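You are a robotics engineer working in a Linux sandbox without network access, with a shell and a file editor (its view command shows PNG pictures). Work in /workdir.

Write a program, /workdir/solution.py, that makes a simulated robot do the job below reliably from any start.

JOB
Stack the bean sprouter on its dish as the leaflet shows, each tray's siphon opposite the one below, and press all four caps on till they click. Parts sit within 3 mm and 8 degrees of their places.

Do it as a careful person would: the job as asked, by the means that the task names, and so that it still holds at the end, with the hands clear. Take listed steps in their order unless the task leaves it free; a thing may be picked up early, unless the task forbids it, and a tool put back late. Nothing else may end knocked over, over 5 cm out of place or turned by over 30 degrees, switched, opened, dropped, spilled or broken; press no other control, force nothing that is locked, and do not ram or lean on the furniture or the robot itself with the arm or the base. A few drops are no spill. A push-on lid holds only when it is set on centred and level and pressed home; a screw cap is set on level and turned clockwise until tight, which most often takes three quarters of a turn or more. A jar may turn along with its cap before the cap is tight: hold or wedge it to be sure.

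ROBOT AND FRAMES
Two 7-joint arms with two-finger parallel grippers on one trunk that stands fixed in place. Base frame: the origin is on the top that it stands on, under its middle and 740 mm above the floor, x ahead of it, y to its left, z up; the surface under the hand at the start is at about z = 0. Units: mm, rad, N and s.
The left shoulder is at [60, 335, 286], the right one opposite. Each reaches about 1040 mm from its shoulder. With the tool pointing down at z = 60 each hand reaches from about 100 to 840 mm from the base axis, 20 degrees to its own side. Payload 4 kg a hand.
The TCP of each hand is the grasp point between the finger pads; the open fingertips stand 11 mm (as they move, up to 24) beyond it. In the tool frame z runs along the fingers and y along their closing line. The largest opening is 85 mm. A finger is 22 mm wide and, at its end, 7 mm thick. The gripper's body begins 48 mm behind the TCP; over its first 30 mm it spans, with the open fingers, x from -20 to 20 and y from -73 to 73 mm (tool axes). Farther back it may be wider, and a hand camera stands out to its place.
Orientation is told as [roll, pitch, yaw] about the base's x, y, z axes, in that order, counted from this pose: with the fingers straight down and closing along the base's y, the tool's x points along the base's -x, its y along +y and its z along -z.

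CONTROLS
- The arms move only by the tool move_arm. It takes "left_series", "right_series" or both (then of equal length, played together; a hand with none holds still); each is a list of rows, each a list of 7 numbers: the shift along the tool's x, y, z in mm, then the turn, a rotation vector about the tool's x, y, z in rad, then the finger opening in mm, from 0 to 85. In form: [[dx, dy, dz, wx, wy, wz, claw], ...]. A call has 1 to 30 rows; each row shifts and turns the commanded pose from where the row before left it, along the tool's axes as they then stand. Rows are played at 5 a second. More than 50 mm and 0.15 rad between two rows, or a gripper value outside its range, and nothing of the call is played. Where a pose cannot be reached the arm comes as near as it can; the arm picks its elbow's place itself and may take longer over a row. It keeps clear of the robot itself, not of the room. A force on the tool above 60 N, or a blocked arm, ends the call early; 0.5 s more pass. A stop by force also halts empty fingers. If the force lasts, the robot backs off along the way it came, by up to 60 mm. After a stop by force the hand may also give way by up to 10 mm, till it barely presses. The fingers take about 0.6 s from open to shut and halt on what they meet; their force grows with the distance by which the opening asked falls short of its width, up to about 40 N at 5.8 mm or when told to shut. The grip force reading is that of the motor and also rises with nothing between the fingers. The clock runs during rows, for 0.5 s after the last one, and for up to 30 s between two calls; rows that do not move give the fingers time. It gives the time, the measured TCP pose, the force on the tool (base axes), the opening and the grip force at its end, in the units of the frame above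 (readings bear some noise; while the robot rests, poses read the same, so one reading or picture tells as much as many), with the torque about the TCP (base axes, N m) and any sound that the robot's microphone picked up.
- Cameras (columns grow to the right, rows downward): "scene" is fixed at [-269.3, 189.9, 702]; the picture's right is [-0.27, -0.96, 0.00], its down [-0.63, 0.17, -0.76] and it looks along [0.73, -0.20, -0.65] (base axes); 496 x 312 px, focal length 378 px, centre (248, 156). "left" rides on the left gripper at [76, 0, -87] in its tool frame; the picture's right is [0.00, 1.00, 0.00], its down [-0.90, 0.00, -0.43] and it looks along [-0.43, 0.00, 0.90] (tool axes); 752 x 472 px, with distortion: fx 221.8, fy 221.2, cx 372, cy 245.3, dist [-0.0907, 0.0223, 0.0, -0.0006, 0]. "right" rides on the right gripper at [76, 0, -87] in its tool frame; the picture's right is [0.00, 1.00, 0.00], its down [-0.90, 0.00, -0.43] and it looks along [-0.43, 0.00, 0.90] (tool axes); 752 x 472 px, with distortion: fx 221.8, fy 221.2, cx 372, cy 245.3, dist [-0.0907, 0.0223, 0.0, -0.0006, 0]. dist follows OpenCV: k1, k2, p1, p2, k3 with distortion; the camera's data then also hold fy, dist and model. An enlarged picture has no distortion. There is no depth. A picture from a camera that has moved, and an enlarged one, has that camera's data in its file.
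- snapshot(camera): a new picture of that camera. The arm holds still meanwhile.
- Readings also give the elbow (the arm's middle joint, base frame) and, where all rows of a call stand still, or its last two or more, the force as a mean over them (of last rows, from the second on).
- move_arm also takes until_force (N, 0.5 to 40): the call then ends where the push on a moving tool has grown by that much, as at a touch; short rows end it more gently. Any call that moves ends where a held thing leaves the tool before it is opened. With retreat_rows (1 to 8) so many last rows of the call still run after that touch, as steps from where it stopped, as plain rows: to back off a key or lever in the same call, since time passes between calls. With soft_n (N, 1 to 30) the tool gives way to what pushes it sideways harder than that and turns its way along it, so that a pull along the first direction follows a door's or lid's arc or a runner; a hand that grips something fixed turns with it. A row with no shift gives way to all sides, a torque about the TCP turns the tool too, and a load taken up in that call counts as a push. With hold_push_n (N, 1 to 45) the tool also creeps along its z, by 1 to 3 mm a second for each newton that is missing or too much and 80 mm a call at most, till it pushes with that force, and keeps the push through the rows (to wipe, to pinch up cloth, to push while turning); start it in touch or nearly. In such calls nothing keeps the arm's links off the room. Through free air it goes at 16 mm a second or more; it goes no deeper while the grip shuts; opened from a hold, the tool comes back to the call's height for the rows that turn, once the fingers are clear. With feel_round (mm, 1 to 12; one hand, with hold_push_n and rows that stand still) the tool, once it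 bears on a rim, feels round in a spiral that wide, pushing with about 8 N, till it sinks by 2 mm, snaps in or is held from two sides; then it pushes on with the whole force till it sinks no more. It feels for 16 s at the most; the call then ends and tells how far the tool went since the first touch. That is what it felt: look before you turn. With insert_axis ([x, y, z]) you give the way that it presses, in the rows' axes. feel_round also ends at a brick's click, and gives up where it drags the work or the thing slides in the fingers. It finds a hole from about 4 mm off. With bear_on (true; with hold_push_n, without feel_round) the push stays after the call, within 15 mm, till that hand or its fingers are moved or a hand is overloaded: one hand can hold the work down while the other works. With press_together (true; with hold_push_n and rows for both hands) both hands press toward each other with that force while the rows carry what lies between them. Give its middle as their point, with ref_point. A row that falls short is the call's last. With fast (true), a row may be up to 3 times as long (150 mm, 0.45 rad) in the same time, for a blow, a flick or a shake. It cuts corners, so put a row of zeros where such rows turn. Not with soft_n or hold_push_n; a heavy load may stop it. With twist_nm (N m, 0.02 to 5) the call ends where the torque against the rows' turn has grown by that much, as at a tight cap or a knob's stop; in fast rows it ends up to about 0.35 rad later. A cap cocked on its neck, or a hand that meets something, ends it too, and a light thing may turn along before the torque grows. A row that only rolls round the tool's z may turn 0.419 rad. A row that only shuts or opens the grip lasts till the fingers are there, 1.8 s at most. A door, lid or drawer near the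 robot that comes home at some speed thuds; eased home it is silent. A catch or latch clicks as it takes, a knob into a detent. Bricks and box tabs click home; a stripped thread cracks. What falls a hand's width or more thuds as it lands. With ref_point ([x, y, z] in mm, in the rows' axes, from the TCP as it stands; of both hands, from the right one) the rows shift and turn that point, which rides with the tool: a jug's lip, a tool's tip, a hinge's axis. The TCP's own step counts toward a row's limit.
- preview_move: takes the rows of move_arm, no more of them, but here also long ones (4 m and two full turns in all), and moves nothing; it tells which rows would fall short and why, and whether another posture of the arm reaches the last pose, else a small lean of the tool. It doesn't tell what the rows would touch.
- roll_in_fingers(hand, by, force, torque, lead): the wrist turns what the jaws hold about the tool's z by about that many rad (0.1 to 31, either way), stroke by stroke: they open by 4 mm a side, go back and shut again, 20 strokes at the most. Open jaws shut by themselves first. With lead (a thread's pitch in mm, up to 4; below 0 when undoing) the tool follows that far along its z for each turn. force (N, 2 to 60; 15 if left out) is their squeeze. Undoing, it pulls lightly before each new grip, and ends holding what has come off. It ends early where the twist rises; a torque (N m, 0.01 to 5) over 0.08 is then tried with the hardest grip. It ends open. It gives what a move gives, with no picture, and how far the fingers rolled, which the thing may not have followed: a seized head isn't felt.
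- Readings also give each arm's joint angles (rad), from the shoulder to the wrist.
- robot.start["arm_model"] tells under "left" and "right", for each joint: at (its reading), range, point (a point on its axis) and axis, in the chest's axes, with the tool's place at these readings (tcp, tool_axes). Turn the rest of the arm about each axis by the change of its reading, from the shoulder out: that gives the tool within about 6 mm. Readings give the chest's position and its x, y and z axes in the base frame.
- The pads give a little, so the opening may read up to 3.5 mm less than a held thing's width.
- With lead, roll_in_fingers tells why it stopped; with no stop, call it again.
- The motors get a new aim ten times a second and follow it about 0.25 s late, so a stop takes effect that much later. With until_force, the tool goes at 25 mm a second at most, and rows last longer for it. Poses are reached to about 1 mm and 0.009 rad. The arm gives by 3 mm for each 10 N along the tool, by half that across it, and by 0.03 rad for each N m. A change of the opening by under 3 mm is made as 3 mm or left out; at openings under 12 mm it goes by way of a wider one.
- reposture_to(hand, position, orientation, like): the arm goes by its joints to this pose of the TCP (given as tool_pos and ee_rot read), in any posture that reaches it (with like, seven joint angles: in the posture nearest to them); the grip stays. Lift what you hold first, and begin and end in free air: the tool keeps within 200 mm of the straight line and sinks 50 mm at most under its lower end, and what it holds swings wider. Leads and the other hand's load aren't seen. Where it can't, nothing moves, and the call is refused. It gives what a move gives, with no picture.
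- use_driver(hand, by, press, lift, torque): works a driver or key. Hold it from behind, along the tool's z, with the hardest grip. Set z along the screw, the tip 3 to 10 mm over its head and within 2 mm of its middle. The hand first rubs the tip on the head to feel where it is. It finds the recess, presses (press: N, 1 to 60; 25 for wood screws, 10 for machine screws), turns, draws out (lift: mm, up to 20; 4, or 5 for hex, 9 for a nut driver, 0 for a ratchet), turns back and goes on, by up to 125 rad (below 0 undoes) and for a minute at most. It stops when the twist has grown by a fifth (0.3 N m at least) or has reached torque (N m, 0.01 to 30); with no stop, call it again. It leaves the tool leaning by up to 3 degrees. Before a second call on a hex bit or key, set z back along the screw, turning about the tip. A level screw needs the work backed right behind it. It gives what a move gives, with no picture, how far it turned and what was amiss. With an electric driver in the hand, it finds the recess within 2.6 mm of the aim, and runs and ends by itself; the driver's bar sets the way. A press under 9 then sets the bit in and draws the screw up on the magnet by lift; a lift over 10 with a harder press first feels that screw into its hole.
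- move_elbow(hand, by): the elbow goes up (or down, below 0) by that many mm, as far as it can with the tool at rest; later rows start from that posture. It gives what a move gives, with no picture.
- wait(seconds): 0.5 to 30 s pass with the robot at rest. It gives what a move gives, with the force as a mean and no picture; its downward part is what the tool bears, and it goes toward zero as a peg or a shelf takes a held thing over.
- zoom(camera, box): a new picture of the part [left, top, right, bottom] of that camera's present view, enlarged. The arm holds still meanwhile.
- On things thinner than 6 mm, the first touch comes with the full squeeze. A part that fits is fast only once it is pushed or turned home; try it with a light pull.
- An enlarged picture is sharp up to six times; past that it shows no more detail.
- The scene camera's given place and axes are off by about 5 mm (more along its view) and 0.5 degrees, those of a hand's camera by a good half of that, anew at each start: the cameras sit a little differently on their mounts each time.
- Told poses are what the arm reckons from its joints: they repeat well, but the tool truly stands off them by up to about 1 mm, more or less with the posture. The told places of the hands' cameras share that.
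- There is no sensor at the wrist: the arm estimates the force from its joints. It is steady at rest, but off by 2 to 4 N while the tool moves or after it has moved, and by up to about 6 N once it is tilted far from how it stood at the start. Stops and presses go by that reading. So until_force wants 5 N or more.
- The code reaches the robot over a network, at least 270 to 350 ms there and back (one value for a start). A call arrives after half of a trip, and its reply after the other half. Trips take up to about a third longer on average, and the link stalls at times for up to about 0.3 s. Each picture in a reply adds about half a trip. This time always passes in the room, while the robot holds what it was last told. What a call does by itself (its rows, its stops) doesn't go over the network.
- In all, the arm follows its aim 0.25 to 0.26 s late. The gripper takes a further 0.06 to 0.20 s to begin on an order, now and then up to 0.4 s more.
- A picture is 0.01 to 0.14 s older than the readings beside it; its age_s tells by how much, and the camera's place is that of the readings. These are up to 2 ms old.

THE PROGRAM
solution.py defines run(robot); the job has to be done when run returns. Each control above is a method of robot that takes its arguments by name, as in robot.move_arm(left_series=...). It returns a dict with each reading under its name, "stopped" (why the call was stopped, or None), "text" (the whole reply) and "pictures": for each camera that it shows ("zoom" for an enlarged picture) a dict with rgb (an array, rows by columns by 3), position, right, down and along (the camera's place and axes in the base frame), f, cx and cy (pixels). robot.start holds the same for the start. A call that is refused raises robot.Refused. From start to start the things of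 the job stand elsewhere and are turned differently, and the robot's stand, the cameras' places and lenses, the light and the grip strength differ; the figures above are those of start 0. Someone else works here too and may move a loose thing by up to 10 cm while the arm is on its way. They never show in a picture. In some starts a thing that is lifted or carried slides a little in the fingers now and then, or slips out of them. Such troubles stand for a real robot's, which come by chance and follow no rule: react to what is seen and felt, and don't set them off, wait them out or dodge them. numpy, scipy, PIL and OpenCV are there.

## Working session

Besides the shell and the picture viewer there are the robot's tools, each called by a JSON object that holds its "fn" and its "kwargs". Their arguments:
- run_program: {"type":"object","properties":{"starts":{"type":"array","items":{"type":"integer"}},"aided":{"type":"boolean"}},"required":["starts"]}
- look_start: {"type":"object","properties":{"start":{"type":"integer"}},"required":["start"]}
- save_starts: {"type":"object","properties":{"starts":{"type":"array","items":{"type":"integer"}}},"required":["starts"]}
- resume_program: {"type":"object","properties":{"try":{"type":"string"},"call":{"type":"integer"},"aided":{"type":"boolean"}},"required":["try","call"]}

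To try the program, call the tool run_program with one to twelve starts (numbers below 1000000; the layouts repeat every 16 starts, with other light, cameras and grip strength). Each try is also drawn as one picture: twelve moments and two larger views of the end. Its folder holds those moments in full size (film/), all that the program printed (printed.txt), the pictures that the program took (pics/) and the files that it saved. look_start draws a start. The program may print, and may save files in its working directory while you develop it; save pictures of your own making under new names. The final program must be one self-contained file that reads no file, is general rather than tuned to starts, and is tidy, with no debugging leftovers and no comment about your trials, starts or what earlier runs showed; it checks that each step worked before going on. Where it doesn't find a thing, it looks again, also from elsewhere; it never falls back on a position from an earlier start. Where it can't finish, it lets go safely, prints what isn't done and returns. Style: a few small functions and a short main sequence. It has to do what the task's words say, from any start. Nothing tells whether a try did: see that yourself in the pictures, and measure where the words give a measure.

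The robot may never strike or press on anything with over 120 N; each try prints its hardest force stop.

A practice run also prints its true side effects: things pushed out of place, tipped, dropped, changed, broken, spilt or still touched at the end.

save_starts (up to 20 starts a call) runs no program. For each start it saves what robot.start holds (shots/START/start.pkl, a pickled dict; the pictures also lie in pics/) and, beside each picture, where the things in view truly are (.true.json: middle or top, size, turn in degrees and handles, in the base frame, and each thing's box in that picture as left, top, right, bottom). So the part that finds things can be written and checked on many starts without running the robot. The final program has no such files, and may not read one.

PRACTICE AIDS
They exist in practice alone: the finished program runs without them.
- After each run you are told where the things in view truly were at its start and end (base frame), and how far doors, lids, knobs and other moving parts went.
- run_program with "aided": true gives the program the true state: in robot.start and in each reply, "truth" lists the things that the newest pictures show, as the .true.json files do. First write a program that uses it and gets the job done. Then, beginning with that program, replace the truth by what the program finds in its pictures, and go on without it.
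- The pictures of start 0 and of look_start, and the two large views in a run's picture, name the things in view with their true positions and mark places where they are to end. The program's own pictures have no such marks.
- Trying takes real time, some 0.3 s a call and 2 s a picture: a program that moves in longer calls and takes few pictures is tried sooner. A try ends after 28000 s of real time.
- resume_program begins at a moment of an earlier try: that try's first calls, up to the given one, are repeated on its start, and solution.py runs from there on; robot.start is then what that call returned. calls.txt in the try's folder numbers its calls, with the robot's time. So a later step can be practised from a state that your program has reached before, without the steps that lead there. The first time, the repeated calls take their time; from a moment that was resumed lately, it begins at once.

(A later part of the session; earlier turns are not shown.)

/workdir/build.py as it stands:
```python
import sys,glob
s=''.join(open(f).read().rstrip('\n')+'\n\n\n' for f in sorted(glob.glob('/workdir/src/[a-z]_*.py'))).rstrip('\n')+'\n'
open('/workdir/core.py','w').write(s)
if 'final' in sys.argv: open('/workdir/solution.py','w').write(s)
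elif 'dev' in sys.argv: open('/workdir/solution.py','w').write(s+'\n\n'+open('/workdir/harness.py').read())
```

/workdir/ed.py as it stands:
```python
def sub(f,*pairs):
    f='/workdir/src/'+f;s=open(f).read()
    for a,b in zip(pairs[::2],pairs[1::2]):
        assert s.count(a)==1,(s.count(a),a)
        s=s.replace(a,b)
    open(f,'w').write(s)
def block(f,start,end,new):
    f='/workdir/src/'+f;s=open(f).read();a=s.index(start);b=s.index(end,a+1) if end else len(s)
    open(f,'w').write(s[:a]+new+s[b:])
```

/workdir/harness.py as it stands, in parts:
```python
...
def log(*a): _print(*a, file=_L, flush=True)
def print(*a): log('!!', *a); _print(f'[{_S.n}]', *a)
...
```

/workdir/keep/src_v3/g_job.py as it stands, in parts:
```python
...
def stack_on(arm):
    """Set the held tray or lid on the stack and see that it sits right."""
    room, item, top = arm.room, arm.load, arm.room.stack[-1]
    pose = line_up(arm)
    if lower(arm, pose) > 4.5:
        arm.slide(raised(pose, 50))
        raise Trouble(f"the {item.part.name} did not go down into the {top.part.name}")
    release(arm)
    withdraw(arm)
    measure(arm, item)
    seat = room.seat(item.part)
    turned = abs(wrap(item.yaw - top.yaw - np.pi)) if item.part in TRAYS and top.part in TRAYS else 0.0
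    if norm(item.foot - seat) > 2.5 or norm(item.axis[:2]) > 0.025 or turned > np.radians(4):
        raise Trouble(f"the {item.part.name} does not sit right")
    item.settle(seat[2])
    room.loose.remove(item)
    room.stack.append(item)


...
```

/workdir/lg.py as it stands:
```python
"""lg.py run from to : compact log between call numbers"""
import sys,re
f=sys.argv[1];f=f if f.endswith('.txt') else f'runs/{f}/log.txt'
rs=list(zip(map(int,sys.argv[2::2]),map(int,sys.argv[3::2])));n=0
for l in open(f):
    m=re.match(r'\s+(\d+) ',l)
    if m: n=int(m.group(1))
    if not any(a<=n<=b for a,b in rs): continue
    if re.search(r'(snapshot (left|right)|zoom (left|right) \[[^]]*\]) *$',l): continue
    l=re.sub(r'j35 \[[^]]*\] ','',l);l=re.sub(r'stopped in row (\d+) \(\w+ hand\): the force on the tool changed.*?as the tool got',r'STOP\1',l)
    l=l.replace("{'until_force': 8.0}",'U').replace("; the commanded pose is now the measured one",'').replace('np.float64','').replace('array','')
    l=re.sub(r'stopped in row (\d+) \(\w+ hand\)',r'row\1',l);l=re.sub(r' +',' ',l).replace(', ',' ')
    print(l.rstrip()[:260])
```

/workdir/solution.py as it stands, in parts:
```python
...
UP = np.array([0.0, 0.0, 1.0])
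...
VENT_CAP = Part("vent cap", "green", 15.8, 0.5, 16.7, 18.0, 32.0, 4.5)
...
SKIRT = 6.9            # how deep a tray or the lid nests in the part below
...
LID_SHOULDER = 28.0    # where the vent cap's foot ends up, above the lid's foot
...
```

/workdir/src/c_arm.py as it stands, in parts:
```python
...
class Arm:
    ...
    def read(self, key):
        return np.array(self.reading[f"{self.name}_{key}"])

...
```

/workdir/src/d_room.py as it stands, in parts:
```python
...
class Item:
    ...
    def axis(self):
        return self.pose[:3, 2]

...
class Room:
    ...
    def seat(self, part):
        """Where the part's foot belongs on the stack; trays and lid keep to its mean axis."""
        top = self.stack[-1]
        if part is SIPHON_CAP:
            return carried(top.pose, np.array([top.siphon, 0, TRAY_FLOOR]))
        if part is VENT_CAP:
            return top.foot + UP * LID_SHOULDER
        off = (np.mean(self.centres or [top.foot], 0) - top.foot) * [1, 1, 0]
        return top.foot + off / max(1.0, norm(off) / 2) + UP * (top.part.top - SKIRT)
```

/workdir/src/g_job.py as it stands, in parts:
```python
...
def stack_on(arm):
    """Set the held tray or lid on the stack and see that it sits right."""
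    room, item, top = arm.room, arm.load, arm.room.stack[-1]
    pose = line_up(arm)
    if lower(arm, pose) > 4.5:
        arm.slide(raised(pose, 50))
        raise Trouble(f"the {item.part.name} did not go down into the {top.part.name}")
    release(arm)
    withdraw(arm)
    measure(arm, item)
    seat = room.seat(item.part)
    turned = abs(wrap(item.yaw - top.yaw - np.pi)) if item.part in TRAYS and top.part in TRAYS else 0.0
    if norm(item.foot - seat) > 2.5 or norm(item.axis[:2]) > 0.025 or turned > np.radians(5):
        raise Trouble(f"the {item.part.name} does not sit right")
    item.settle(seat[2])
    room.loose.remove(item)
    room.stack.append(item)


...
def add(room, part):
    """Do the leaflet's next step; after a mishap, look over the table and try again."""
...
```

{"fn": "run_program", "kwargs": {"starts": [48,49,50,51,52,53,54,55]}}

```text
start 48: the program ran to its end; ended at 587 s after 281 calls; force stops 0; side effects: none; picture: runs/033_start48/film.png
truly, at the start (base frame, mm): drip dish middle [511.0, -67.0, 18.0], turned -102.0 degrees; sprouting tray middle [310.0, 173.0, 23.0], turned -155.0 degrees; sprouting tray middle [234.0, -140.0, 23.0], turned 18.0 degrees; sprouting tray middle [743.0, -140.0, 23.0], turned 155.0 degrees; sprouter lid middle [629.0, 161.0, 19.0], turned 144.0 degrees; siphon cap middle [142.0, 93.0, 11.0], turned 18.0 degrees; siphon cap middle [127.0, 10.0, 11.0], turned -93.0 degrees; siphon cap middle [931.0, -61.0, 11.0], turned 0.0 degrees; vent cap middle [907.0, -197.0, 9.0], turned -25.0 degrees; leaflet middle [478.0, -324.0, 133.0], turned 180.0 degrees
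truly, at the end (base frame, mm): drip dish middle [511.0, -67.0, 18.0], turned -102.0 degrees; sprouting tray middle [511.0, -66.0, 52.0], turned 165.0 degrees; sprouting tray middle [511.0, -68.0, 90.0], turned -15.0 degrees; sprouting tray middle [512.0, -67.0, 128.0], turned 165.0 degrees; sprouter lid middle [512.0, -67.0, 162.0], turned 99.0 degrees; vent cap middle [512.0, -67.0, 180.0], turned -5.0 degrees
[280] The sprouter is stacked and all four caps have clicked.

start 49: the program ran to its end; ended at 679 s after 320 calls; force stops 0; side effects: none; picture: runs/033_start49/film.png
truly, at the start (base frame, mm): drip dish middle [481.0, 45.0, 18.0], turned 166.0 degrees; sprouting tray middle [725.0, -84.0, 23.0], turned -69.0 degrees; sprouting tray middle [765.0, 224.0, 23.0], turned -87.0 degrees; sprouting tray middle [76.0, 155.0, 23.0], turned -76.0 degrees; sprouter lid middle [238.0, -131.0, 19.0], turned -6.0 degrees; siphon cap middle [873.0, -150.0, 11.0], turned -87.0 degrees; siphon cap middle [886.0, 76.0, 11.0], turned -83.0 degrees; siphon cap middle [320.0, 60.0, 11.0], turned 37.0 degrees; vent cap middle [84.0, -186.0, 9.0], turned 12.0 degrees; leaflet middle [414.0, 301.0, 133.0], turned 0.0 degrees
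truly, at the end (base frame, mm): drip dish middle [481.0, 45.0, 18.0], turned 166.0 degrees; sprouting tray middle [482.0, 44.0, 52.0], turned -29.0 degrees; sprouting tray middle [482.0, 44.0, 90.0], turned 151.0 degrees; sprouting tray middle [482.0, 44.0, 128.0], turned -26.0 degrees; sprouter lid middle [483.0, 45.0, 162.0], turned 39.0 degrees; vent cap middle [483.0, 45.0, 180.0], turned 58.0 degrees
[43] Trouble: the fingers met something on the way to the green tray.
[319] The sprouter is stacked and all four caps have clicked.

start 50: the program ran to its end; ended at 576 s after 283 calls; force stops 0; side effects: none; picture: runs/033_start50/film.png
truly, at the start (base frame, mm): drip dish middle [497.0, 65.0, 18.0], turned 72.0 degrees; sprouting tray middle [194.0, 88.0, 23.0], turned 89.0 degrees; sprouting tray middle [200.0, -150.0, 23.0], turned 4.0 degrees; sprouting tray middle [729.0, -128.0, 23.0], turned 170.0 degrees; sprouter lid middle [728.0, 187.0, 19.0], turned 148.0 degrees; siphon cap middle [404.0, -160.0, 11.0], turned 4.0 degrees; siphon cap middle [446.0, -148.0, 11.0], turned 80.0 degrees; siphon cap middle [771.0, 45.0, 11.0], turned -65.0 degrees; vent cap middle [854.0, -80.0, 9.0], turned 122.0 degrees; leaflet middle [478.0, -335.0, 133.0], turned -180.0 degrees
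truly, at the end (base frame, mm): drip dish middle [497.0, 65.0, 18.0], turned 72.0 degrees; sprouting tray middle [497.0, 66.0, 52.0], turned 61.0 degrees; sprouting tray middle [498.0, 65.0, 90.0], turned -119.0 degrees; sprouting tray middle [498.0, 66.0, 128.0], turned 60.0 degrees; sprouter lid middle [499.0, 66.0, 162.0], turned 121.0 degrees; vent cap middle [499.0, 66.0, 180.0], turned 144.0 degrees
[281] The sprouter is stacked and all four caps have clicked.

start 51: the program ran to its end; ended at 628 s after 320 calls; force stops 0; side effects: none; picture: runs/033_start51/film.png
truly, at the start (base frame, mm): drip dish middle [204.0, 150.0, 18.0], turned -177.0 degrees; sprouting tray middle [187.0, -48.0, 23.0], turned -64.0 degrees; sprouting tray middle [417.0, -329.0, 23.0], turned -105.0 degrees; sprouting tray middle [500.0, 462.0, 23.0], turned 101.0 degrees; sprouter lid middle [257.0, 359.0, 19.0], turned -94.0 degrees; siphon cap middle [312.0, 40.0, 11.0], turned -92.0 degrees; siphon cap middle [236.0, -226.0, 11.0], turned -141.0 degrees; siphon cap middle [240.0, 539.0, 11.0], turned 171.0 degrees; vent cap middle [320.0, 516.0, 9.0], turned -170.0 degrees; leaflet middle [551.0, 88.0, 133.0], turned -80.0 degrees
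truly, at the end (base frame, mm): drip dish middle [204.0, 150.0, 18.0], turned -177.0 degrees; sprouting tray middle [205.0, 150.0, 52.0], turned -45.0 degrees; sprouting tray middle [203.0, 151.0, 90.0], turned 135.0 degrees; sprouting tray middle [204.0, 150.0, 128.0], turned -45.0 degrees; sprouter lid middle [204.0, 150.0, 162.0], turned 161.0 degrees; vent cap middle [204.0, 150.0, 180.0], turned 115.0 degrees
[132] Trouble: the fingers missed the siphon cap.
[318] The sprouter is stacked and all four caps have clicked.

start 52: the program ran to its end; ended at 562 s after 286 calls; force stops 0; side effects: none; picture: runs/033_start52/film.png
truly, at the start (base frame, mm): drip dish middle [349.0, 95.0, 18.0], turned -105.0 degrees; sprouting tray middle [260.0, -230.0, 23.0], turned -145.0 degrees; sprouting tray middle [578.0, -296.0, 23.0], turned 79.0 degrees; sprouting tray middle [532.0, 368.0, 23.0], turned -22.0 degrees; sprouter lid middle [320.0, 289.0, 19.0], turned -94.0 degrees; siphon cap middle [237.0, -375.0, 11.0], turned -39.0 degrees; siphon cap middle [413.0, -127.0, 11.0], turned -121.0 degrees; siphon cap middle [313.0, 508.0, 11.0], turned 117.0 degrees; vent cap middle [222.0, 406.0, 9.0], turned -169.0 degrees; leaflet middle [643.0, 31.0, 133.0], turned -94.0 degrees
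truly, at the end (base frame, mm): drip dish middle [349.0, 95.0, 18.0], turned -105.0 degrees; sprouting tray middle [350.0, 95.0, 52.0], turned -90.0 degrees; sprouting tray middle [350.0, 95.0, 90.0], turned 90.0 degrees; sprouting tray middle [350.0, 95.0, 128.0], turned -90.0 degrees; sprouter lid middle [349.0, 96.0, 162.0], turned -124.0 degrees; siphon cap middle [349.0, 50.0, 127.0], turned -36.0 degrees; vent cap middle [349.0, 96.0, 180.0], turned 174.0 degrees
[147] Trouble: the blue tray slipped out of the fingers.
[284] The sprouter is stacked and all four caps have clicked.

start 53: the program ran to its end; ended at 537 s after 267 calls; force stops 0; side effects: none; picture: runs/033_start53/film.png
truly, at the start (base frame, mm): drip dish middle [228.0, 90.0, 18.0], turned -85.0 degrees; sprouting tray middle [141.0, -153.0, 23.0], turned -142.0 degrees; sprouting tray middle [447.0, -198.0, 23.0], turned -90.0 degrees; sprouting tray middle [499.0, 402.0, 23.0], turned -89.0 degrees; sprouter lid middle [207.0, 279.0, 19.0], turned -86.0 degrees; siphon cap middle [217.0, -342.0, 11.0], turned 164.0 degrees; siphon cap middle [352.0, -408.0, 11.0], turned 80.0 degrees; siphon cap middle [438.0, 193.0, 11.0], turned 97.0 degrees; vent cap middle [252.0, 413.0, 9.0], turned 120.0 degrees; leaflet middle [679.0, 25.0, 133.0], turned -89.0 degrees
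truly, at the end (base frame, mm): drip dish middle [228.0, 90.0, 18.0], turned -85.0 degrees; sprouting tray middle [228.0, 89.0, 52.0], turned -135.0 degrees; sprouting tray middle [227.0, 89.0, 90.0], turned 45.0 degrees; sprouting tray middle [228.0, 89.0, 128.0], turned -135.0 degrees; sprouter lid middle [227.0, 89.0, 162.0], turned -101.0 degrees; vent cap middle [227.0, 89.0, 180.0], turned 118.0 degrees
[265] The sprouter is stacked and all four caps have clicked.

start 54: the program ran to its end; ended at 793 s after 368 calls; force stops 0; side effects: none; picture: runs/033_start54/film.png
truly, at the start (base frame, mm): drip dish middle [186.0, -87.0, 18.0], turned 62.0 degrees; sprouting tray middle [238.0, -295.0, 23.0], turned -85.0 degrees; sprouting tray middle [581.0, -454.0, 23.0], turned 79.0 degrees; sprouting tray middle [471.0, 271.0, 23.0], turned -49.0 degrees; sprouter lid middle [273.0, 159.0, 19.0], turned -93.0 degrees; siphon cap middle [303.0, -489.0, 11.0], turned 15.0 degrees; siphon cap middle [359.0, -171.0, 11.0], turned -123.0 degrees; siphon cap middle [106.0, 72.0, 11.0], turned 21.0 degrees; vent cap middle [288.0, 351.0, 9.0], turned -1.0 degrees; leaflet middle [576.0, -130.0, 133.0], turned -93.0 degrees
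truly, at the end (base frame, mm): drip dish middle [186.0, -87.0, 18.0], turned 62.0 degrees; sprouting tray middle [186.0, -87.0, 52.0], turned -105.0 degrees; sprouting tray middle [185.0, -87.0, 90.0], turned 75.0 degrees; sprouting tray middle [186.0, -88.0, 128.0], turned -100.0 degrees; sprouter lid middle [185.0, -86.0, 162.0], turned -63.0 degrees; vent cap middle [185.0, -86.0, 180.0], turned -30.0 degrees
[127] Trouble: the yellow tray slipped out of the fingers.
[146] Trouble: the yellow tray slipped out of the fingers.
[240] Trouble: the fingers missed the siphon cap.
[366] The sprouter is stacked and all four caps have clicked.

start 55: the program ran to its end; ended at 840 s after 383 calls; force stops 0; side effects: none; picture: runs/033_start55/film.png
truly, at the start (base frame, mm): drip dish middle [451.0, -57.0, 18.0], turned 93.0 degrees; sprouting tray middle [260.0, 237.0, 23.0], turned 64.0 degrees; sprouting tray middle [232.0, -87.0, 23.0], turned -162.0 degrees; sprouting tray middle [863.0, -217.0, 23.0], turned -162.0 degrees; sprouter lid middle [655.0, 147.0, 19.0], turned -174.0 degrees; siphon cap middle [-20.0, 107.0, 11.0], turned 161.0 degrees; siphon cap middle [102.0, 31.0, 11.0], turned -55.0 degrees; siphon cap middle [950.0, 74.0, 11.0], turned -122.0 degrees; vent cap middle [674.0, -32.0, 9.0], turned 113.0 degrees; leaflet middle [460.0, -323.0, 133.0], turned 178.0 degrees
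truly, at the end (base frame, mm): drip dish middle [451.0, -56.0, 18.0], turned 93.0 degrees; sprouting tray middle [452.0, -57.0, 52.0], turned 15.0 degrees; sprouting tray middle [451.0, -58.0, 90.0], turned -163.0 degrees; sprouting tray middle [451.0, -57.0, 128.0], turned 17.0 degrees; sprouter lid middle [449.0, -57.0, 162.0], turned 144.0 degrees; vent cap middle [449.0, -57.0, 180.0], turned 113.0 degrees
[43] Trouble: the fingers met something on the way to the green tray.
[66] Trouble: the green tray slipped out of the fingers.
[111] Trouble: the siphon cap slipped out of the fingers.
[382] The sprouter is stacked and all four caps have clicked.
```

```bash
cd /workdir; for s in 49 54 55; do echo == $s; grep -E "fit (green|yellow|blue)|find_siphon|^> (stack_on|lower|press_on)|!!" runs/033_start$s/log.txt | sed 's/  */ /g; s/np.float64//g; s/array//g; s/from \[[^]]*\] //; s/find_siphon ((\[[^]]*\]),/   sip/' | awk '/^ *sip|find_siphon/{printf " %s",$0;next}{printf "\n%s",$0}' | cut -c1-150; done
```

```text
== 49

 fit green tray to [724.51 -84.01 0.02] axis [0.62 0.09] share 1.00     sip (-68.4), (44.91))
!! Trouble: the fingers met something on the way to the green tray.
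 fit green tray to [786.1 -76.07 0.46] axis [-1.21 0.25] share 1.00     sip (-68.5), (44.47))
> lower left [672.77 -62.84 49.4 ]
 fit green tray to [679.43 -65.82 0.17] axis [0.43 0.06] share 1.00     sip (-68.3), (44.96))
> stack_on right
 fit green tray to [480.47 44.81 78.49] axis [0.12 0.2 ] share 0.68     sip (-30.6), (45.03))
> lower right [480.64 43.65 75.21]
 fit green tray to [481.61 43.72 29.2 ] axis [0.17 0.16] share 1.00     sip (-29.4), (45.01))
> press_on right
 fit green tray to [481.33 44.04 29.47] axis [0. 0.] share 0.66  find_siphon None
> lower right [520.27 22.22 71.41]
 fit yellow tray to [764.49 223.11 0.37] axis [ 0.48 -0.12] share 1.00     sip (-87.0), (44.93))
> lower left [675.38 100.57 48.7 ]
 fit yellow tray to [678.86 98.88 0.65] axis [ 0.29 -0.07] share 1.00     sip (-98.9), (44.89))
> stack_on left
 fit green tray to [480.3 43.43 29.28] axis [-0. 0.] share 0.85
 fit yellow tray to [480.75 44.27 113.49] axis [-0.21 0.1 ] share 0.66     sip (153.8), (45.35))
> lower left [480.61 43.59 117.61]
 fit yellow tray to [480.56 43.55 67.19] axis [-0.13 0.1 ] share 1.00     sip (151.0), (45.05))
> lower left [702.61 167.06 32.7 ]
> press_on left
 fit yellow tray to [480.59 43.64 67.37] axis [ 0. -0.] share 0.86     sip (151.2), (44.91))
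> lower left [440.78 64.99 109.4 ]
 fit blue tray to [ 76.07 154.49 0.17] axis [0.18 0.41] share 0.98     sip (-76.0), (44.83))
> stack_on right
 fit yellow tray to [481.43 43.54 67.63] axis [-0. -0.] share 0.88
 fit blue tray to [480.79 44.45 154.1 ] axis [-0.29 0.46] share 0.68  find_siphon None
> lower right [481.29 43.82 153.6 ]
 fit blue tray to [481.85 43.72 105.15] axis [-0.04 0.16] share 1.00     sip (-26.5), (45.0))
> lower right [ 705.39 -166.38 33.9 ]
> press_on right
 fit blue tray to [481.35 44.15 105.37] axis [0. 0.] share 0.64     sip (-26.9), (45.37))
> lower right [522.67 23.89 148.47]
> stack_on left
 fit blue tray to [482.08 44.48 104.51] axis [0. 0.] share 0.80
> lower left [480.87 44.54 181.88]
> press_on left
> lower left [480.59 44.97 205. ]
!! The sprouter is stacked and all four caps have clicked.
== 54

 fit green tray to [ 236.92 -294.11 0.01] axis [-0.02 -0.36] share 1.00     sip (-84.4), (45.69))
> stack_on left
 fit green tray to [185.27 -87.28 73.14] axis [-0.29 1.26] share 0.69     sip (-107.6), (44.7))
> lower left [185.24 -87.2 81.96]
 fit green tray to [185.16 -86.26 29.05] axis [-0. -0.18] share 1.00     sip (-105.1), (44.99))
> lower right [315.09 0.2 31. ]
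> press_on left
 fit green tray to [185.15 -86.06 29.26] axis [ 0. -0.] share 0.67     sip (-105.1), (44.88))
> lower left [ 173.67 -129.59 71.2 ]
 fit yellow tray to [ 580.6 -454.08 0.51] axis [ 0.17 -0.27] share 1.00     sip (78.8), (44.79))
!! Trouble: the yellow tray slipped out of the fingers.
 fit yellow tray to [ 580.16 -456.03 0.46] axis [ 0.25 -0.2 ] share 1.00     sip (79.6), (44.67))
!! Trouble: the yellow tray slipped out of the fingers.
 fit yellow tray to [ 578.74 -463.81 0.45] axis [ 0.22 -0.15] share 1.00     sip (79.2), (44.71))
> stack_on right
 fit green tray to [184.65 -87.19 29.21] axis [ 0. -0.] share 0.86
 fit yellow tray to [185.37 -86.89 118.62] axis [ 0.13 -0.05] share 0.68  find_siphon None
> lower right [185.36 -86.74 114.08]
 fit yellow tray to [184.83 -86.25 67.48] axis [ 0.37 -0.21] share 1.00     sip (74.6), (45.03))
> press_on left
 fit yellow tray to [184.24 -86.23 67.36] axis [ 0. -0.] share 0.86     sip (74.9), (44.98))
> lower left [195.98 -43.04 109.29]
 fit blue tray to [469.88 271.35 0.12] axis [ 0.1 -0.22] share 1.00     sip (-49.5), (44.88))
> stack_on left
 fit yellow tray to [184.48 -86.37 68.14] axis [0. 0.] share 0.85
 fit blue tray to [184.55 -86.07 156.1 ] axis [-0.06 -0.27] share 0.68     sip (-105.5), (45.25))
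> lower left [185.2 -86.75 151.21]
 fit blue tray to [184.99 -86.81 105.21] axis [-0.07 -0.1 ] share 1.00     sip (-100.7), (44.72))
!! Trouble: the fingers missed the siphon cap.
> lower left [ 279.95 -291.27 33.8 ]
> press_on left
 fit blue tray to [185.12 -86.21 105.28] axis [-0. 0.] share 0.69  find_siphon None
> lower left [ 177.08 -130. 147.46]
> stack_on right
 fit blue tray to [185.33 -86.51 104.31] axis [-0. 0.] share 0.89
> lower right [185.01 -86.51 181.94]
> lower left [284.91 296.33 31.1 ]
> press_on right
> lower right [185.15 -86.58 200.76]
!! The sprouter is stacked and all four caps have clicked.
== 55

 fit green tray to [259.46 236.48 0.31] axis [0.05 0.26] share 1.00     sip (64.5), (45.26))
!! Trouble: the fingers met something on the way to the green tray.
 fit green tray to [227.76 186.4 0.3 ] axis [ 0.19 -0.06] share 1.00     sip (64.4), (44.81))
!! Trouble: the green tray slipped out of the fingers.
 fit green tray to [224.74 179.97 0.33] axis [ 0.18 -0.04] share 1.00     sip (65.8), (44.61))
> stack_on right
 fit green tray to [450.2 -56.2 79.86] axis [-0.04 -0.42] share 0.67     sip (14.9), (45.05))
> lower right [451.03 -56.43 75.03]
 fit green tray to [451.16 -56.4 29.24] axis [-0.05 -0.3 ] share 1.00     sip (15.2), (44.93))
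!! Trouble: the siphon cap slipped out of the fingers.
> lower left [216.45 65.78 31.5 ]
> lower left [690.31 297.8 23.34]
> press_on left
 fit green tray to [452.65 -56.33 28.86] axis [-0. 0.] share 0.68     sip (15.6), (44.96))
> lower left [496.87 -44.37 72.59]
 fit yellow tray to [232.78 -88.01 -0.13] axis [0.2 0.08] share 1.00     sip (-162.0), (44.8))
> stack_on left
 fit green tray to [453.52 -57.13 29.05] axis [0. 0.] share 0.91
 fit yellow tray to [451.93 -56.87 117.7 ] axis [-0.15 0.26] share 0.68  find_siphon None
> lower left [451.41 -57.17 113.6 ]
 fit yellow tray to [451.86 -57.6 67.17] axis [0. 0.09] share 1.00     sip (-164.3), (44.94))
> press_on right
 fit yellow tray to [450.17 -57.3 67.48] axis [0. 0.] share 0.86     sip (-163.8), (44.79))
> lower right [408.13 -70.07 109.18]
> lower right [409.2 -70. 109.18]
> lower right [406.94 -69.12 109.18]
> lower right [408.01 -71.3 109.18]
 fit blue tray to [ 862.49 -217.47 0.32] axis [-1.67 1.26] share 1.00     sip (-162.4), (45.27))
> lower right [475.64 128.09 49.38]
 fit blue tray to [482.17 133.79 0.23] axis [0.11 0.06] share 1.00     sip (-122.2), (44.78))
> stack_on left
 fit yellow tray to [451.91 -58.34 67.67] axis [0. 0.] share 0.89
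 fit blue tray to [451.12 -57.95 155.12] axis [-0.2 -0.11] share 0.68     sip (15.9), (44.94))
> lower left [451.36 -55.74 151.78]
 fit blue tray to [451.82 -56.88 105.33] axis [-0.34 0.07] share 1.00     sip (16.7), (44.77))
> lower right [ 666.21 -135.89 29.4 ]
> press_on right
 fit blue tray to [449.46 -56.69 105.34] axis [0. 0.] share 0.64  find_siphon None
> lower right [493. -44.19 147.78]
> stack_on left
 fit blue tray to [451.28 -57.32 104.88] axis [-0. -0.] share 0.93
> lower left [450.63 -57.81 181.96]
> press_on right
> lower right [448.37 -58.54 199.86]
!! The sprouter is stacked and all four caps have clicked.
```

```bash
cd /workdir; python3 lg.py 033_start51 122 143 | cut -c1-200;  python3 lg.py 033_start54 230 250 | cut -c1-200
```

```text
 122 t253 repo r [450.0 -320.3 639.8] [-0. 0.78 3.14] F [-2.8 0.9 1.2] g 85.3 0.1
 123 t255 repo l [460.6 498.1 347.9] [-0.02 0.29 -2.74] F [-0.1 -1.6 -0.6] g 85.3 0.1
 124 t257 repo l [257.5 545.3 115.3] [ 0. -0.21 -2.32] F [-1.3 0.2 0.2] g 85.3 0.0
 fit siphon cap from [239.86 539.77 0. ] to [240.03 539.17 -0. ] axis [0. 0.] share 1.00
 find_cap (([240.03 539.17 -0. ]) ([0. 0. 1.]))
 127 t261 repo l [239.7 539.2 116.2] [-0. -0. -2.35] F [-0.2 -1.2 -0.3] g 85.3 0.0
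 fit siphon cap from [240.03 539.17 -0. ] to [240.08 538.92 -0. ] axis [0. 0.] share 1.00
 find_cap (([240.08 538.92 -0. ]) ([0. 0. 1.]))
> take left siphon cap[240.08 538.92 -0. ] [240.08 538.92 30.8 ]
 130 t265 move l [239.8 539.1 85.8] [-0. -0.01 -2.35] F [-0.2 -1.0 -0.1] g 36.3 0.0
 131 t268 move l [239.6 538.5 30.9] [-0. -0.01 -2.35] F [-0.2 -1.0 -0.6] g 36.3 0.1 U
 132 t270 move l [239.7 538.7 30.9] [-0. -0.01 -2.35] F [-0.2 -1.1 -0.4] g 0.0 28.1
!! Trouble: the fingers missed the siphon cap.
> free_hands
 133 t272 move l [239.7 538.7 30.9] [-0. -0.01 -2.35] F [-0.2 -0.9 -0.6] g 12.0 0.1
 134 t274 move l [240.0 539.2 81.9] [-0. -0. -2.35] F [-0.9 -0.4 -0.4] g 12.0 0.0
 135 t276 move l [239.8 539.0 117.8] [-0. -0. -2.35] F [-1.2 -1.8 -0.8] g 84.8 0.0
> survey
 136 t278 repo l [385.8 446.2 241.6] [-0. -0.01 -2.74] F [-0.9 -0.6 -0.4] g 84.8 0.0
 137 t281 repo l [399.9 269.6 400.2] [ 0. 0. -3.14] F [-0.5 -1.1 -0.4] g 84.8 0.2
 139 t283 repo l [449.8 319.6 640.5] [ 0. 0.78 -3.14] F [-1.7 -0.9 -2.3] g 84.8 0.1
 140 t285 repo r [400.0 -269.4 400.0] [ 0. 0. -3.14] F [-1.7 -1.3 1.5] g 85.3 0.0
 stock [('dish' [204 150 0]) ('green tray' [204 150 29]) ('yellow tray' [204 150 67]) ('blue tray' [501 463 0]) ('lid' [257 361 0]) ('vent cap' [321 517 0]) ('siphon cap' [177 535 0]) ('siphon cap' [2
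> approach siphon cap[ 237.55 -225.77 0. ]
 142 t289 repo r [450.2 -320.1 640.4] [-0. 0.78 -3.14] F [-1.8 0.0 -0.6] g 85.3 0.0
 143 t292 repo l [500.6 -5.3 411.4] [-0.02 0.39 2.48] F [-1.3 -0.8 -1.2] g 84.8 0.1
 fit blue tray from [185.07 -86.46 106.19] to [184.99 -86.81 105.21] axis [-0.07 -0.1 ] share 1.00
 find_siphon (([ 176.73 -130.76 129.12]) (-100.7) (44.72))
> approach siphon cap[ 302.09 -488.31 0. ]
 232 t506 repo l [424.7 49.8 438.0] [-0.05 0.39 2.38] F [-0.2 -1.2 2.2] g 84.7 0.0
 233 t508 repo l [449.3 319.2 641.3] [-0. 0.78 3.14] F [-0.6 -2.8 2.0] g 84.7 0.1
 234 t510 repo r [479.8 -447.9 350.2] [0.02 0.39 2.9 ] F [-1.0 0.4 1.6] g 85.1 0.1
 235 t513 repo r [301.4 -488.5 115.7] [-0. 0. 2.62] F [0.0 -0.1 -0.1] g 85.1 0.1
 fit siphon cap from [ 302.09 -488.31 0. ] to [ 302.54 -489.63 -0. ] axis [ 0. -0.] share 1.00
 find_cap (([ 302.54 -489.63 -0. ]) ([0. 0. 1.]))
> take right siphon cap[ 302.54 -489.63 -0. ] [ 302.54 -489.63 30.8 ]
 238 t516 move r [302.5 -489.2 85.9] [-0. 0. 2.62] F [-1.1 0.2 0.7] g 36.5 0.0
 239 t520 move r [302.8 -489.7 31.4] [-0. 0. 2.62] F [-1.1 0.5 0.1] g 36.5 0.0 U
 240 t522 move r [302.7 -489.5 31.7] [-0. 0. 2.62] F [-0.9 0.6 0.3] g 0.0 37.2
!! Trouble: the fingers missed the siphon cap.
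> free_hands
 241 t523 move r [302.7 -489.5 31.7] [-0. 0. 2.62] F [-0.9 0.6 0.4] g 12.2 0.1
 242 t525 move r [302.2 -489.8 83.0] [-0. 0. 2.62] F [0.2 1.6 0.8] g 12.2 0.0
 243 t527 move r [302.0 -489.8 117.8] [-0. 0. 2.62] F [-0.6 -0.1 1.4] g 84.7 0.1
> survey
 244 t530 repo r [480.1 -448.1 352.3] [0.03 0.39 2.9 ] F [-0.6 0.3 0.1] g 84.7 0.0
 245 t532 repo r [449.9 -319.8 640.3] [ 0. 0.78 -3.14] F [-1.8 1.2 1.4] g 84.7 0.0
 246 t534 repo l [399.4 269.5 399.6] [ 0. -0. -3.14] F [1.8 1.6 1.1] g 85.1 0.0
 248 t537 repo l [450.2 319.8 641.2] [ 0. 0.78 -3.14] F [1.4 -2.5 1.0] g 84.7 0.1
 249 t538 repo r [399.6 -269.4 399.5] [0. 0. 3.14] F [-0.1 -0.3 0.6] g 84.7 0.0
```

```bash
cd /workdir; python3 lg.py 033_start54 212 231 | cut -c1-200; cat > t33.py <<'EOF'
import glob,re,numpy as np
# final turn between successive trays, from the logs
for f in sorted(glob.glob('runs/0[23]*/log.txt')):
    L=open(f).read().split('\n');last={};out=[]
    for i,l in enumerate(L):
        m=re.search(r'fit (\w+) tray from .* to \[\s*(\S+)\s+(\S+)\s+(\S+)\s*\].*share',l)
        if m and i+1<len(L) and 'find_siphon (' in L[i+1] and 'zoom' in L[i-1] and 'snapshot' in L[i-2] and ' move ' in L[i-3] and float(m.group(4))>20:
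            a=float(re.findall(r'float64\((\S+?)\)',L[i+1])[0]);c=m.group(1);last[c]=a;p={'yellow':'green','blue':'yellow'}.get(c)
            if p in last: out.append((a-last[p])%360-180)
    if out and max(map(abs,out))>1.5: print(f,np.round(out,1))
EOF
python3 t33.py
```

```text
 212 t470 repo l [471.8 273.6 131.0] [0. 0. 2.62] F [-0.4 -0.5 1.6] g 84.7 0.0
 fit blue tray from [471.54 272.77 0. ] to [469.88 271.35 0.12] axis [ 0.1 -0.22] share 1.00
 find_siphon (([499.03 237.23 23.93]) (-49.5) (44.88))
> take left blue tray[469.88 271.35 0. ] [469.88 271.35 46.3 ]
 215 t473 move l [470.1 271.3 101.4] [0. 0. 2.62] F [-1.4 0.7 2.0] g 38.4 0.2
 216 t477 move l [469.4 271.3 46.9] [0. 0. 2.62] F [0.5 0.6 3.3] g 38.4 0.0 U
 217 t478 move l [469.4 271.3 47.1] [0. 0. 2.62] F [-1.4 -0.4 1.5] g 20.1 45.6
 218 t481 move l [470.6 271.4 118.8] [0. 0. 2.62] F [0.3 -0.8 1.3] g 20.1 45.2
> stack_on left
> line_up left
 219 t484 repo l [321.6 14.4 118.6] [ 0. -0. 1.65] F [1.5 -0.4 -0.7] g 20.1 46.2
 220 t486 repo l [322.0 15.0 253.1] [ 0. -0. 1.65] F [-0.2 -1.7 -1.2] g 20.1 45.5
 fit yellow tray from [184.24 -86.23 67.2 ] to [184.48 -86.37 68.14] axis [0. 0.] share 0.85
 223 t490 repo l [184.7 -86.6 202.0] [-0. -0. 1.65] F [0.4 0.8 0.5] g 20.1 46.0
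 fit blue tray from [185.09 -86.77 154.9 ] to [184.55 -86.07 156.1 ] axis [-0.06 -0.27] share 0.68
 find_siphon (([ 172.49 -129.69 179.88]) (-105.5) (45.25))
> lower left [185.2 -86.75 151.21]
 225 t493 move l [185.8 -86.8 172.9] [-0. 0. 1.65] F [0.6 1.3 1.1] g 20.1 46.2 U
 226 t496 move l [185.3 -86.8 152.1] [0. 0. 1.65] F [-2.0 -0.7 1.3] g 19.8 45.9 U STOP13
 short by 0.9
 227 t498 move l [185.3 -86.7 152.0] [0. 0. 1.65] F [-1.2 -0.8 1.3] g 31.5 0.1
 228 t500 move l [185.0 -86.8 201.9] [0. 0. 1.65] F [-0.2 1.2 2.2] g 31.5 0.0
 229 t501 move l [184.7 -87.2 236.9] [0. 0. 1.65] F [1.8 -0.2 -0.3] g 84.7 0.1
 fit blue tray from [185.07 -86.46 106.19] to [184.99 -86.81 105.21] axis [-0.07 -0.1 ] share 1.00
 find_siphon (([ 176.73 -130.76 129.12]) (-100.7) (44.72))
> approach siphon cap[ 302.09 -488.31 0. ]
runs/022_start9/log.txt [2.5 0.4]
runs/025_start2/log.txt [-0.1 -4.3 -0.3]
runs/025_start9/log.txt [ 4.6 -0.2  3.1]
runs/026_start35/log.txt [3.2 0.2]
runs/026_start39/log.txt [-0.1  3.6]
runs/028_start14/log.txt [ 4.5 -0.5]
runs/029_start40/log.txt [-0.2  7.4  0.1]
runs/029_start45/log.txt [0.1 5.1 0.6]
runs/030_start15/log.txt [-5.6  0.6]
runs/033_start49/log.txt [0.4 2.5]
runs/033_start54/log.txt [-0.3  4.7]
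```

```bash
cd /workdir; for s in 49 50 55; do echo == $s; grep -E "fit lid|fit_mount" runs/033_start$s/log.txt | sed 's/  */ /g' | cut -c1-170; done; python3 lg.py 033_start55 340 383 | grep -v repo | cut -c1-160 | tail -42
```

```text
== 49
 fit_mount (5, (array([ 0.32, 4.99, 2.85, -0.03, 0.13, 0.38]), array([480.36, 43.89, 0. ]), np.float64(0.07986081113330101)))
 fit_mount (5, (array([-1.27, 1.92, -1.57, -0.25, -0.19, -0.31]), array([481.18, 44.17, 0. ]), np.float64(0.10057313907162069)))
 fit lid from [ 237.91 -132.87 0. ] to [ 237.18 -131.64 0.4 ] axis [ 0.15 -0.07] share 1.00
 fit lid from [481.65 44.29 193.5 ] to [481.41 44.08 193.82] axis [ 0.58 -0.01] share 0.62
 fit lid from [481.16 44.04 143.12] to [481.6 44.43 143.37] axis [ 0.37 -0.06] share 0.97
 fit lid from [481.6 44.43 143.4 ] to [481.44 44.32 143.53] axis [0. 0.] share 0.73
== 50
 fit_mount (5, (array([ 1.33, 1.61, -4.55, 0.19, -0.2 , -0.44]), array([496.61, 65.31, 0. ]), np.float64(0.11075012804297302)))
 fit_mount (5, (array([-3.01, 0.9 , -3.04, -0.15, 0.71, -0.05]), array([497.49, 65.39, 0. ]), np.float64(0.10724101298086453)))
 fit lid from [730.5 186.68 0. ] to [727.88 186.62 0.02] axis [ 0.33 -0.26] share 1.00
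 fit lid from [497.51 65.01 193.2 ] to [497.21 65.1 193.3 ] axis [ 0.1 -0.15] share 0.79
 fit lid from [497.66 64.95 143.5 ] to [498.16 65.34 143.1 ] axis [ 0.23 -0.32] share 0.99
 fit lid from [498.16 65.34 143.4 ] to [499.06 65.37 143.5 ] axis [ 0. -0.] share 0.73
== 55
 fit_mount (5, (array([-2.62, 1.35, 0.21, -0.33, -0.13, -0.84]), array([451.79, -57.16, 0. ]), np.float64(0.13070862448465448)))
 fit_mount (5, (array([ 0.39, 2.35, -4.28, 0.59, -0.21, -0.01]), array([449.96, -56.84, 0. ]), np.float64(0.1408820732750371)))
 fit lid from [657.34 147.4 0. ] to [656.18 146.86 -0.16] axis [ 0.29 -0.04] share 1.00
 fit lid from [451.24 -56.76 194.1 ] to [451.3 -56.19 194.34] axis [ 0.2 -0.1] share 0.80
 fit lid from [451.15 -57.62 143.45] to [450.89 -57.92 142.89] axis [ 0.17 -0.42] share 0.98
 fit lid from [450.89 -57.92 143.4 ] to [449.08 -57.64 143.15] axis [0. 0.] share 0.74
 340 t760 move l [656.3 146.4 38.8] [0. 0. 2.88] F [0.1 0.7 1.1] g 28.0 40.8
 341 t762 move l [656.0 146.0 109.9] [0. 0. 2.88] F [1.8 -0.4 -2.3] g 28.0 41.1
> stack_on left
> line_up left
 fit blue tray from [449.46 -56.69 105.3 ] to [451.28 -57.32 104.88] axis [-0. -0.] share 0.93
 fit lid from [451.24 -56.76 194.1 ] to [451.3 -56.19 194.34] axis [ 0.2 -0.1] share 0.80
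> lower left [450.63 -57.81 181.96]
 348 t774 move l [450.6 -57.2 204.5] [0. 0. 2.1] F [2.1 1.4 -0.4] g 27.6 40.7 U
 349 t778 move l [450.7 -58.5 182.0] [0. 0. 2.1] F [0.8 1.1 6.7] g 27.6 40.5 U
 short by 0.0
 350 t780 move l [450.7 -58.5 182.0] [0. 0. 2.1] F [1.6 0.5 1.8] g 39.5 0.1
 351 t782 move l [450.6 -57.9 232.4] [0. 0. 2.1] F [2.4 0.2 -2.6] g 39.5 0.0
 352 t784 move l [450.7 -57.6 267.9] [0. 0. 2.1] F [0.7 1.6 -1.0] g 84.7 0.1
 fit lid from [451.15 -57.62 143.45] to [450.89 -57.92 142.89] axis [ 0.17 -0.42] share 0.98
> approach vent cap[673.27 -30.79 0. ]
 fit vent cap from [673.27 -30.79 0. ] to [672.91 -32.1 0. ] axis [-0. -0.] share 0.95
 find_cap (([672.91 -32.1  0. ]) ([0. 0. 1.]))
> take right vent cap[672.91 -32.1 0. ] [672.91 -32.1 28.8 ]
 361 t798 move r [672.2 -32.3 84.3] [ 0. 0. -2.62] F [3.0 -2.3 0.5] g 50.4 0.1
 362 t801 move r [672.4 -32.4 28.7] [ 0. -0. -2.62] F [1.1 -3.3 1.7] g 50.4 0.0 U
 363 t803 move r [672.7 -32.3 29.4] [ 0. 0. -2.62] F [0.8 -3.3 1.9] g 31.5 40.8
 364 t805 move r [672.7 -32.4 100.0] [ 0. 0. -2.62] F [1.4 -1.7 0.7] g 31.5 40.5
> press_on right
> line_up right
 fit lid from [450.89 -57.92 143.4 ] to [449.08 -57.64 143.15] axis [0. 0.] share 0.74
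 fit vent cap from [450.11 -58.3 221.6 ] to [450.61 -57.6 222.54] axis [0. 0.01] share 0.79
> lower right [448.37 -58.54 199.86]
 371 t816 move r [447.8 -59.0 221.8] [ 0.01 -0. -2.62] F [0.9 -3.4 1.4] g 31.5 40.8 U
 372 t820 move r [448.2 -58.5 201.6] [ 0.01 -0. -2.62] F [1.7 -2.7 0.9] g 31.5 40.8 U STOP14
 short by 1.7
 373 t821 move r [448.2 -59.1 201.7] [ 0.01 -0. -2.62] F [2.4 -3.0 -0.4] g 43.8 0.1
 374 t823 move r [448.2 -57.8 223.9] [-0. 0. -2.62] F [1.3 -2.3 0.9] g 43.8 0.1
 375 t825 move r [448.3 -57.8 223.6] [-0. 0. -2.62] F [1.3 -2.3 0.8] g 0.0 30.6
 376 t827 move r [449.1 -57.9 214.1] [-0. 0. -2.62] F [1.4 -2.0 0.6] g 0.0 30.8 U STOP7
 377 t829 move r [448.9 -57.7 213.9] [-0. 0.01 -2.62] F [0.9 -3.1 5.9] g 0.0 30.7
 378 t830 move r [448.7 -57.8 213.8] [-0. 0.01 -2.62] F [0.6 -2.2 10.2] g 0.0 30.3
 379 t831 move r [448.8 -57.8 212.8] [-0. 0.01 -2.62] F [1.1 -4.3 14.8] g 0.0 31.6 snap
 380 t833 move r [449.0 -57.9 216.9] [-0. 0. -2.62] F [1.0 -3.2 -1.3] g 0.0 30.9
 381 t835 move r [448.4 -58.4 267.0] [-0. 0. -2.62] F [2.7 -2.9 -0.1] g 0.0 31.0
 382 t836 move r [447.8 -59.1 301.7] [-0. 0.01 -2.62] F [3.4 -1.3 -1.5] g 85.0 0.1
!! The sprouter is stacked and all four caps have clicked.
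> free_hands
```

```bash
cd /workdir; ls runs/033_start55; head -c 1500 runs/033_start55/printed.txt; ls runs/033_start55/film
```

```text
calls.txt
film
film.png
fits.pkl
log.txt
pics
printed.txt
solution.py
[43] Trouble: the fingers met something on the way to the green tray.
[66] Trouble: the green tray slipped out of the fingers.
[111] Trouble: the siphon cap slipped out of the fingers.
[382] The sprouter is stacked and all four caps have clicked.
00_0s.png
01_27s.png
02_69s.png
03_95s.png
04_152s.png
05_191s.png
06_274s.png
07_346s.png
08_483s.png
09_600s.png
10_782s.png
11_840s.png
```

View /workdir/runs/033_start55/film.png

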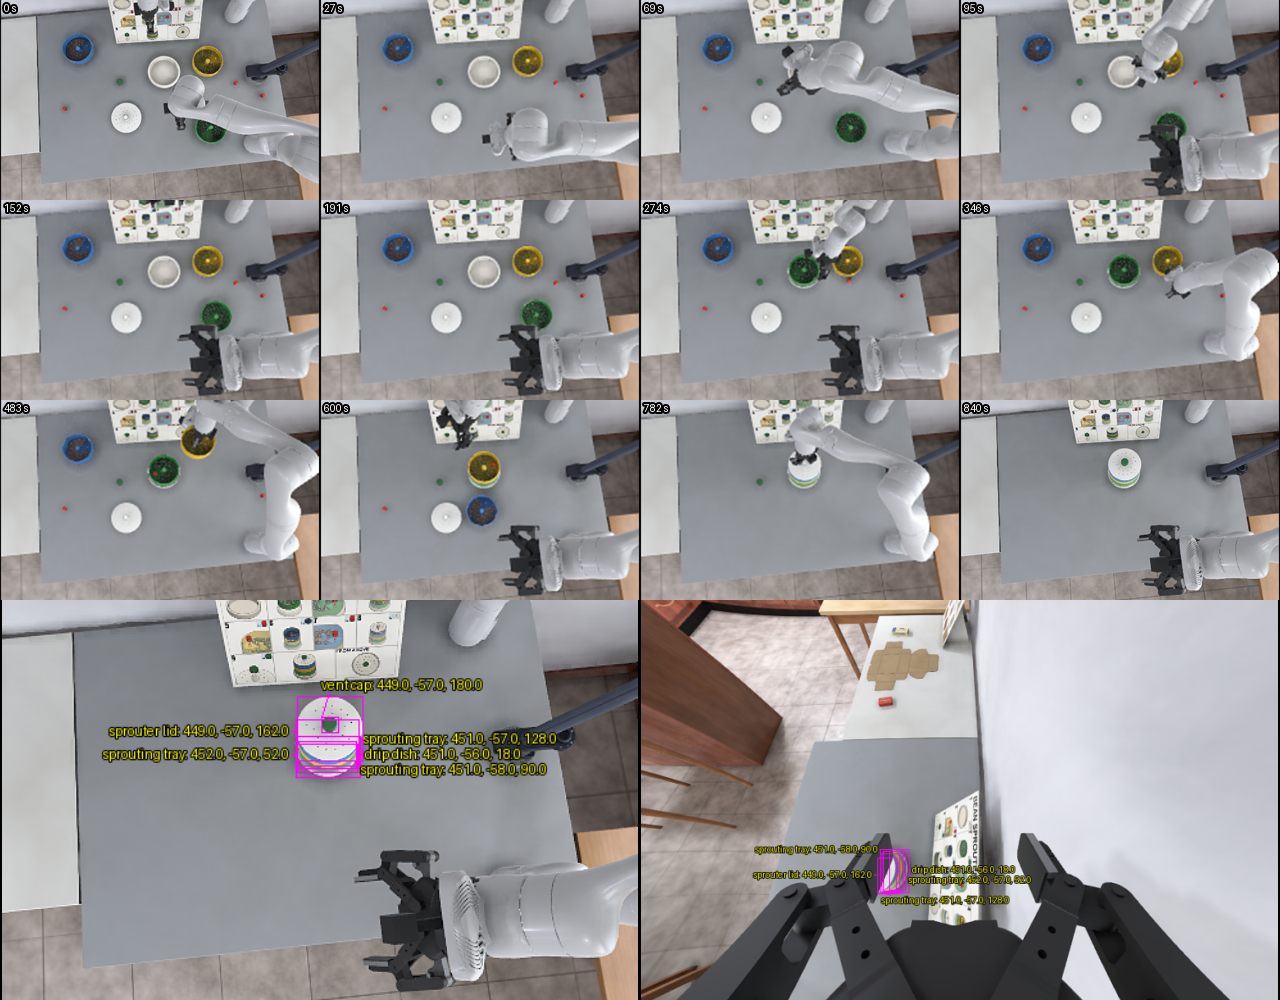

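```bash
cd /workdir; cat > /tmp/e.py <<'EOF'
from ed import *
sub('d_room.py','''        """Where the part's foot belongs on the stack; trays and lid keep to its mean axis."""''',
'''        """Where the part's foot belongs on the stack; central parts keep as near its mean axis as they can."""''',
'''        if part is VENT_CAP:
            return top.foot + UP * LID_SHOULDER
        off = (np.mean(self.centres or [top.foot], 0) - top.foot) * [1, 1, 0]
        return top.foot + off / max(1.0, norm(off) / 2) + UP * (top.part.top - SKIRT)
''','''        play, height = (0.8, LID_SHOULDER) if part is VENT_CAP else (2.0, top.part.top - SKIRT)
        off = (np.mean(self.centres or [top.foot], 0) - top.foot) * [1, 1, 0]
        return top.foot + off / max(1.0, norm(off) / play) + UP * height
''')
sub('g_job.py','turned > np.radians(5)','turned > np.radians(4)')
EOF
PYTHONPATH=. python3 /tmp/e.py; python3 build.py final; awk 'length>112{print FILENAME":"FNR": "length": "$0}' src/*.py; python3 -m pyflakes solution.py; python3 - <<'EOF'
import ast,re
s=open('/workdir/solution.py').read();t=ast.parse(s)
names=set()
for n in ast.walk(t):
    if isinstance(n,(ast.FunctionDef,ast.ClassDef)): names.add(n.name)
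    if isinstance(n,ast.Name) and isinstance(n.ctx,ast.Store): names.add(n.id)
    if isinstance(n,ast.Attribute) and isinstance(n.ctx,ast.Store): names.add(n.attr)
    if isinstance(n,ast.alias): names.add(n.asname or n.name)
print([n for n in names if len(re.findall(r'\b'+re.escape(n)+r'\b',s))<2])
for n in ast.walk(t):
    if isinstance(n,ast.FunctionDef):
        st={x.id for x in ast.walk(n) if isinstance(x,ast.Name) and isinstance(x.ctx,ast.Store)}|{a.arg for a in n.args.args}
        ld={x.id for x in ast.walk(n) if isinstance(x,ast.Name) and isinstance(x.ctx,ast.Load)}
        if st-ld-{'_','self'}: print(n.name,st-ld)
        if n.end_lineno-n.lineno>24: print('long',n.name,n.end_lineno-n.lineno)
print(len(s.split('\n')))
EOF
```

```text
src/b_vision.py:113: 115:         _, base = min((match(*outline, part, level, UP) for outline in each for level in (20, 80, 140)), key=first)
src/b_vision.py:229: 116:                                   key=lambda way: way[0] - 0.3 * abs(way[2] @ expected), default=(np.inf, base, UP))
src/c_arm.py:118: 114:         self.act("reposture_to", pose, hand=self.name, position=pose[:3, 3].tolist(), orientation=angles.tolist(),
src/e_move.py:50: 113:             yield rise + [raised(via, max(height, min(here[2, 3], goal[2, 3], 160)) - via[2, 3])] + fall + [goal]
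src/e_move.py:121: 114:     poses = [frame(top, tool_axes(facing)) @ frame(-np.array(offset)) for offset in offsets for facing in facings]
['run']
long fit 25
1267
python3.13: No module named pyflakes
```

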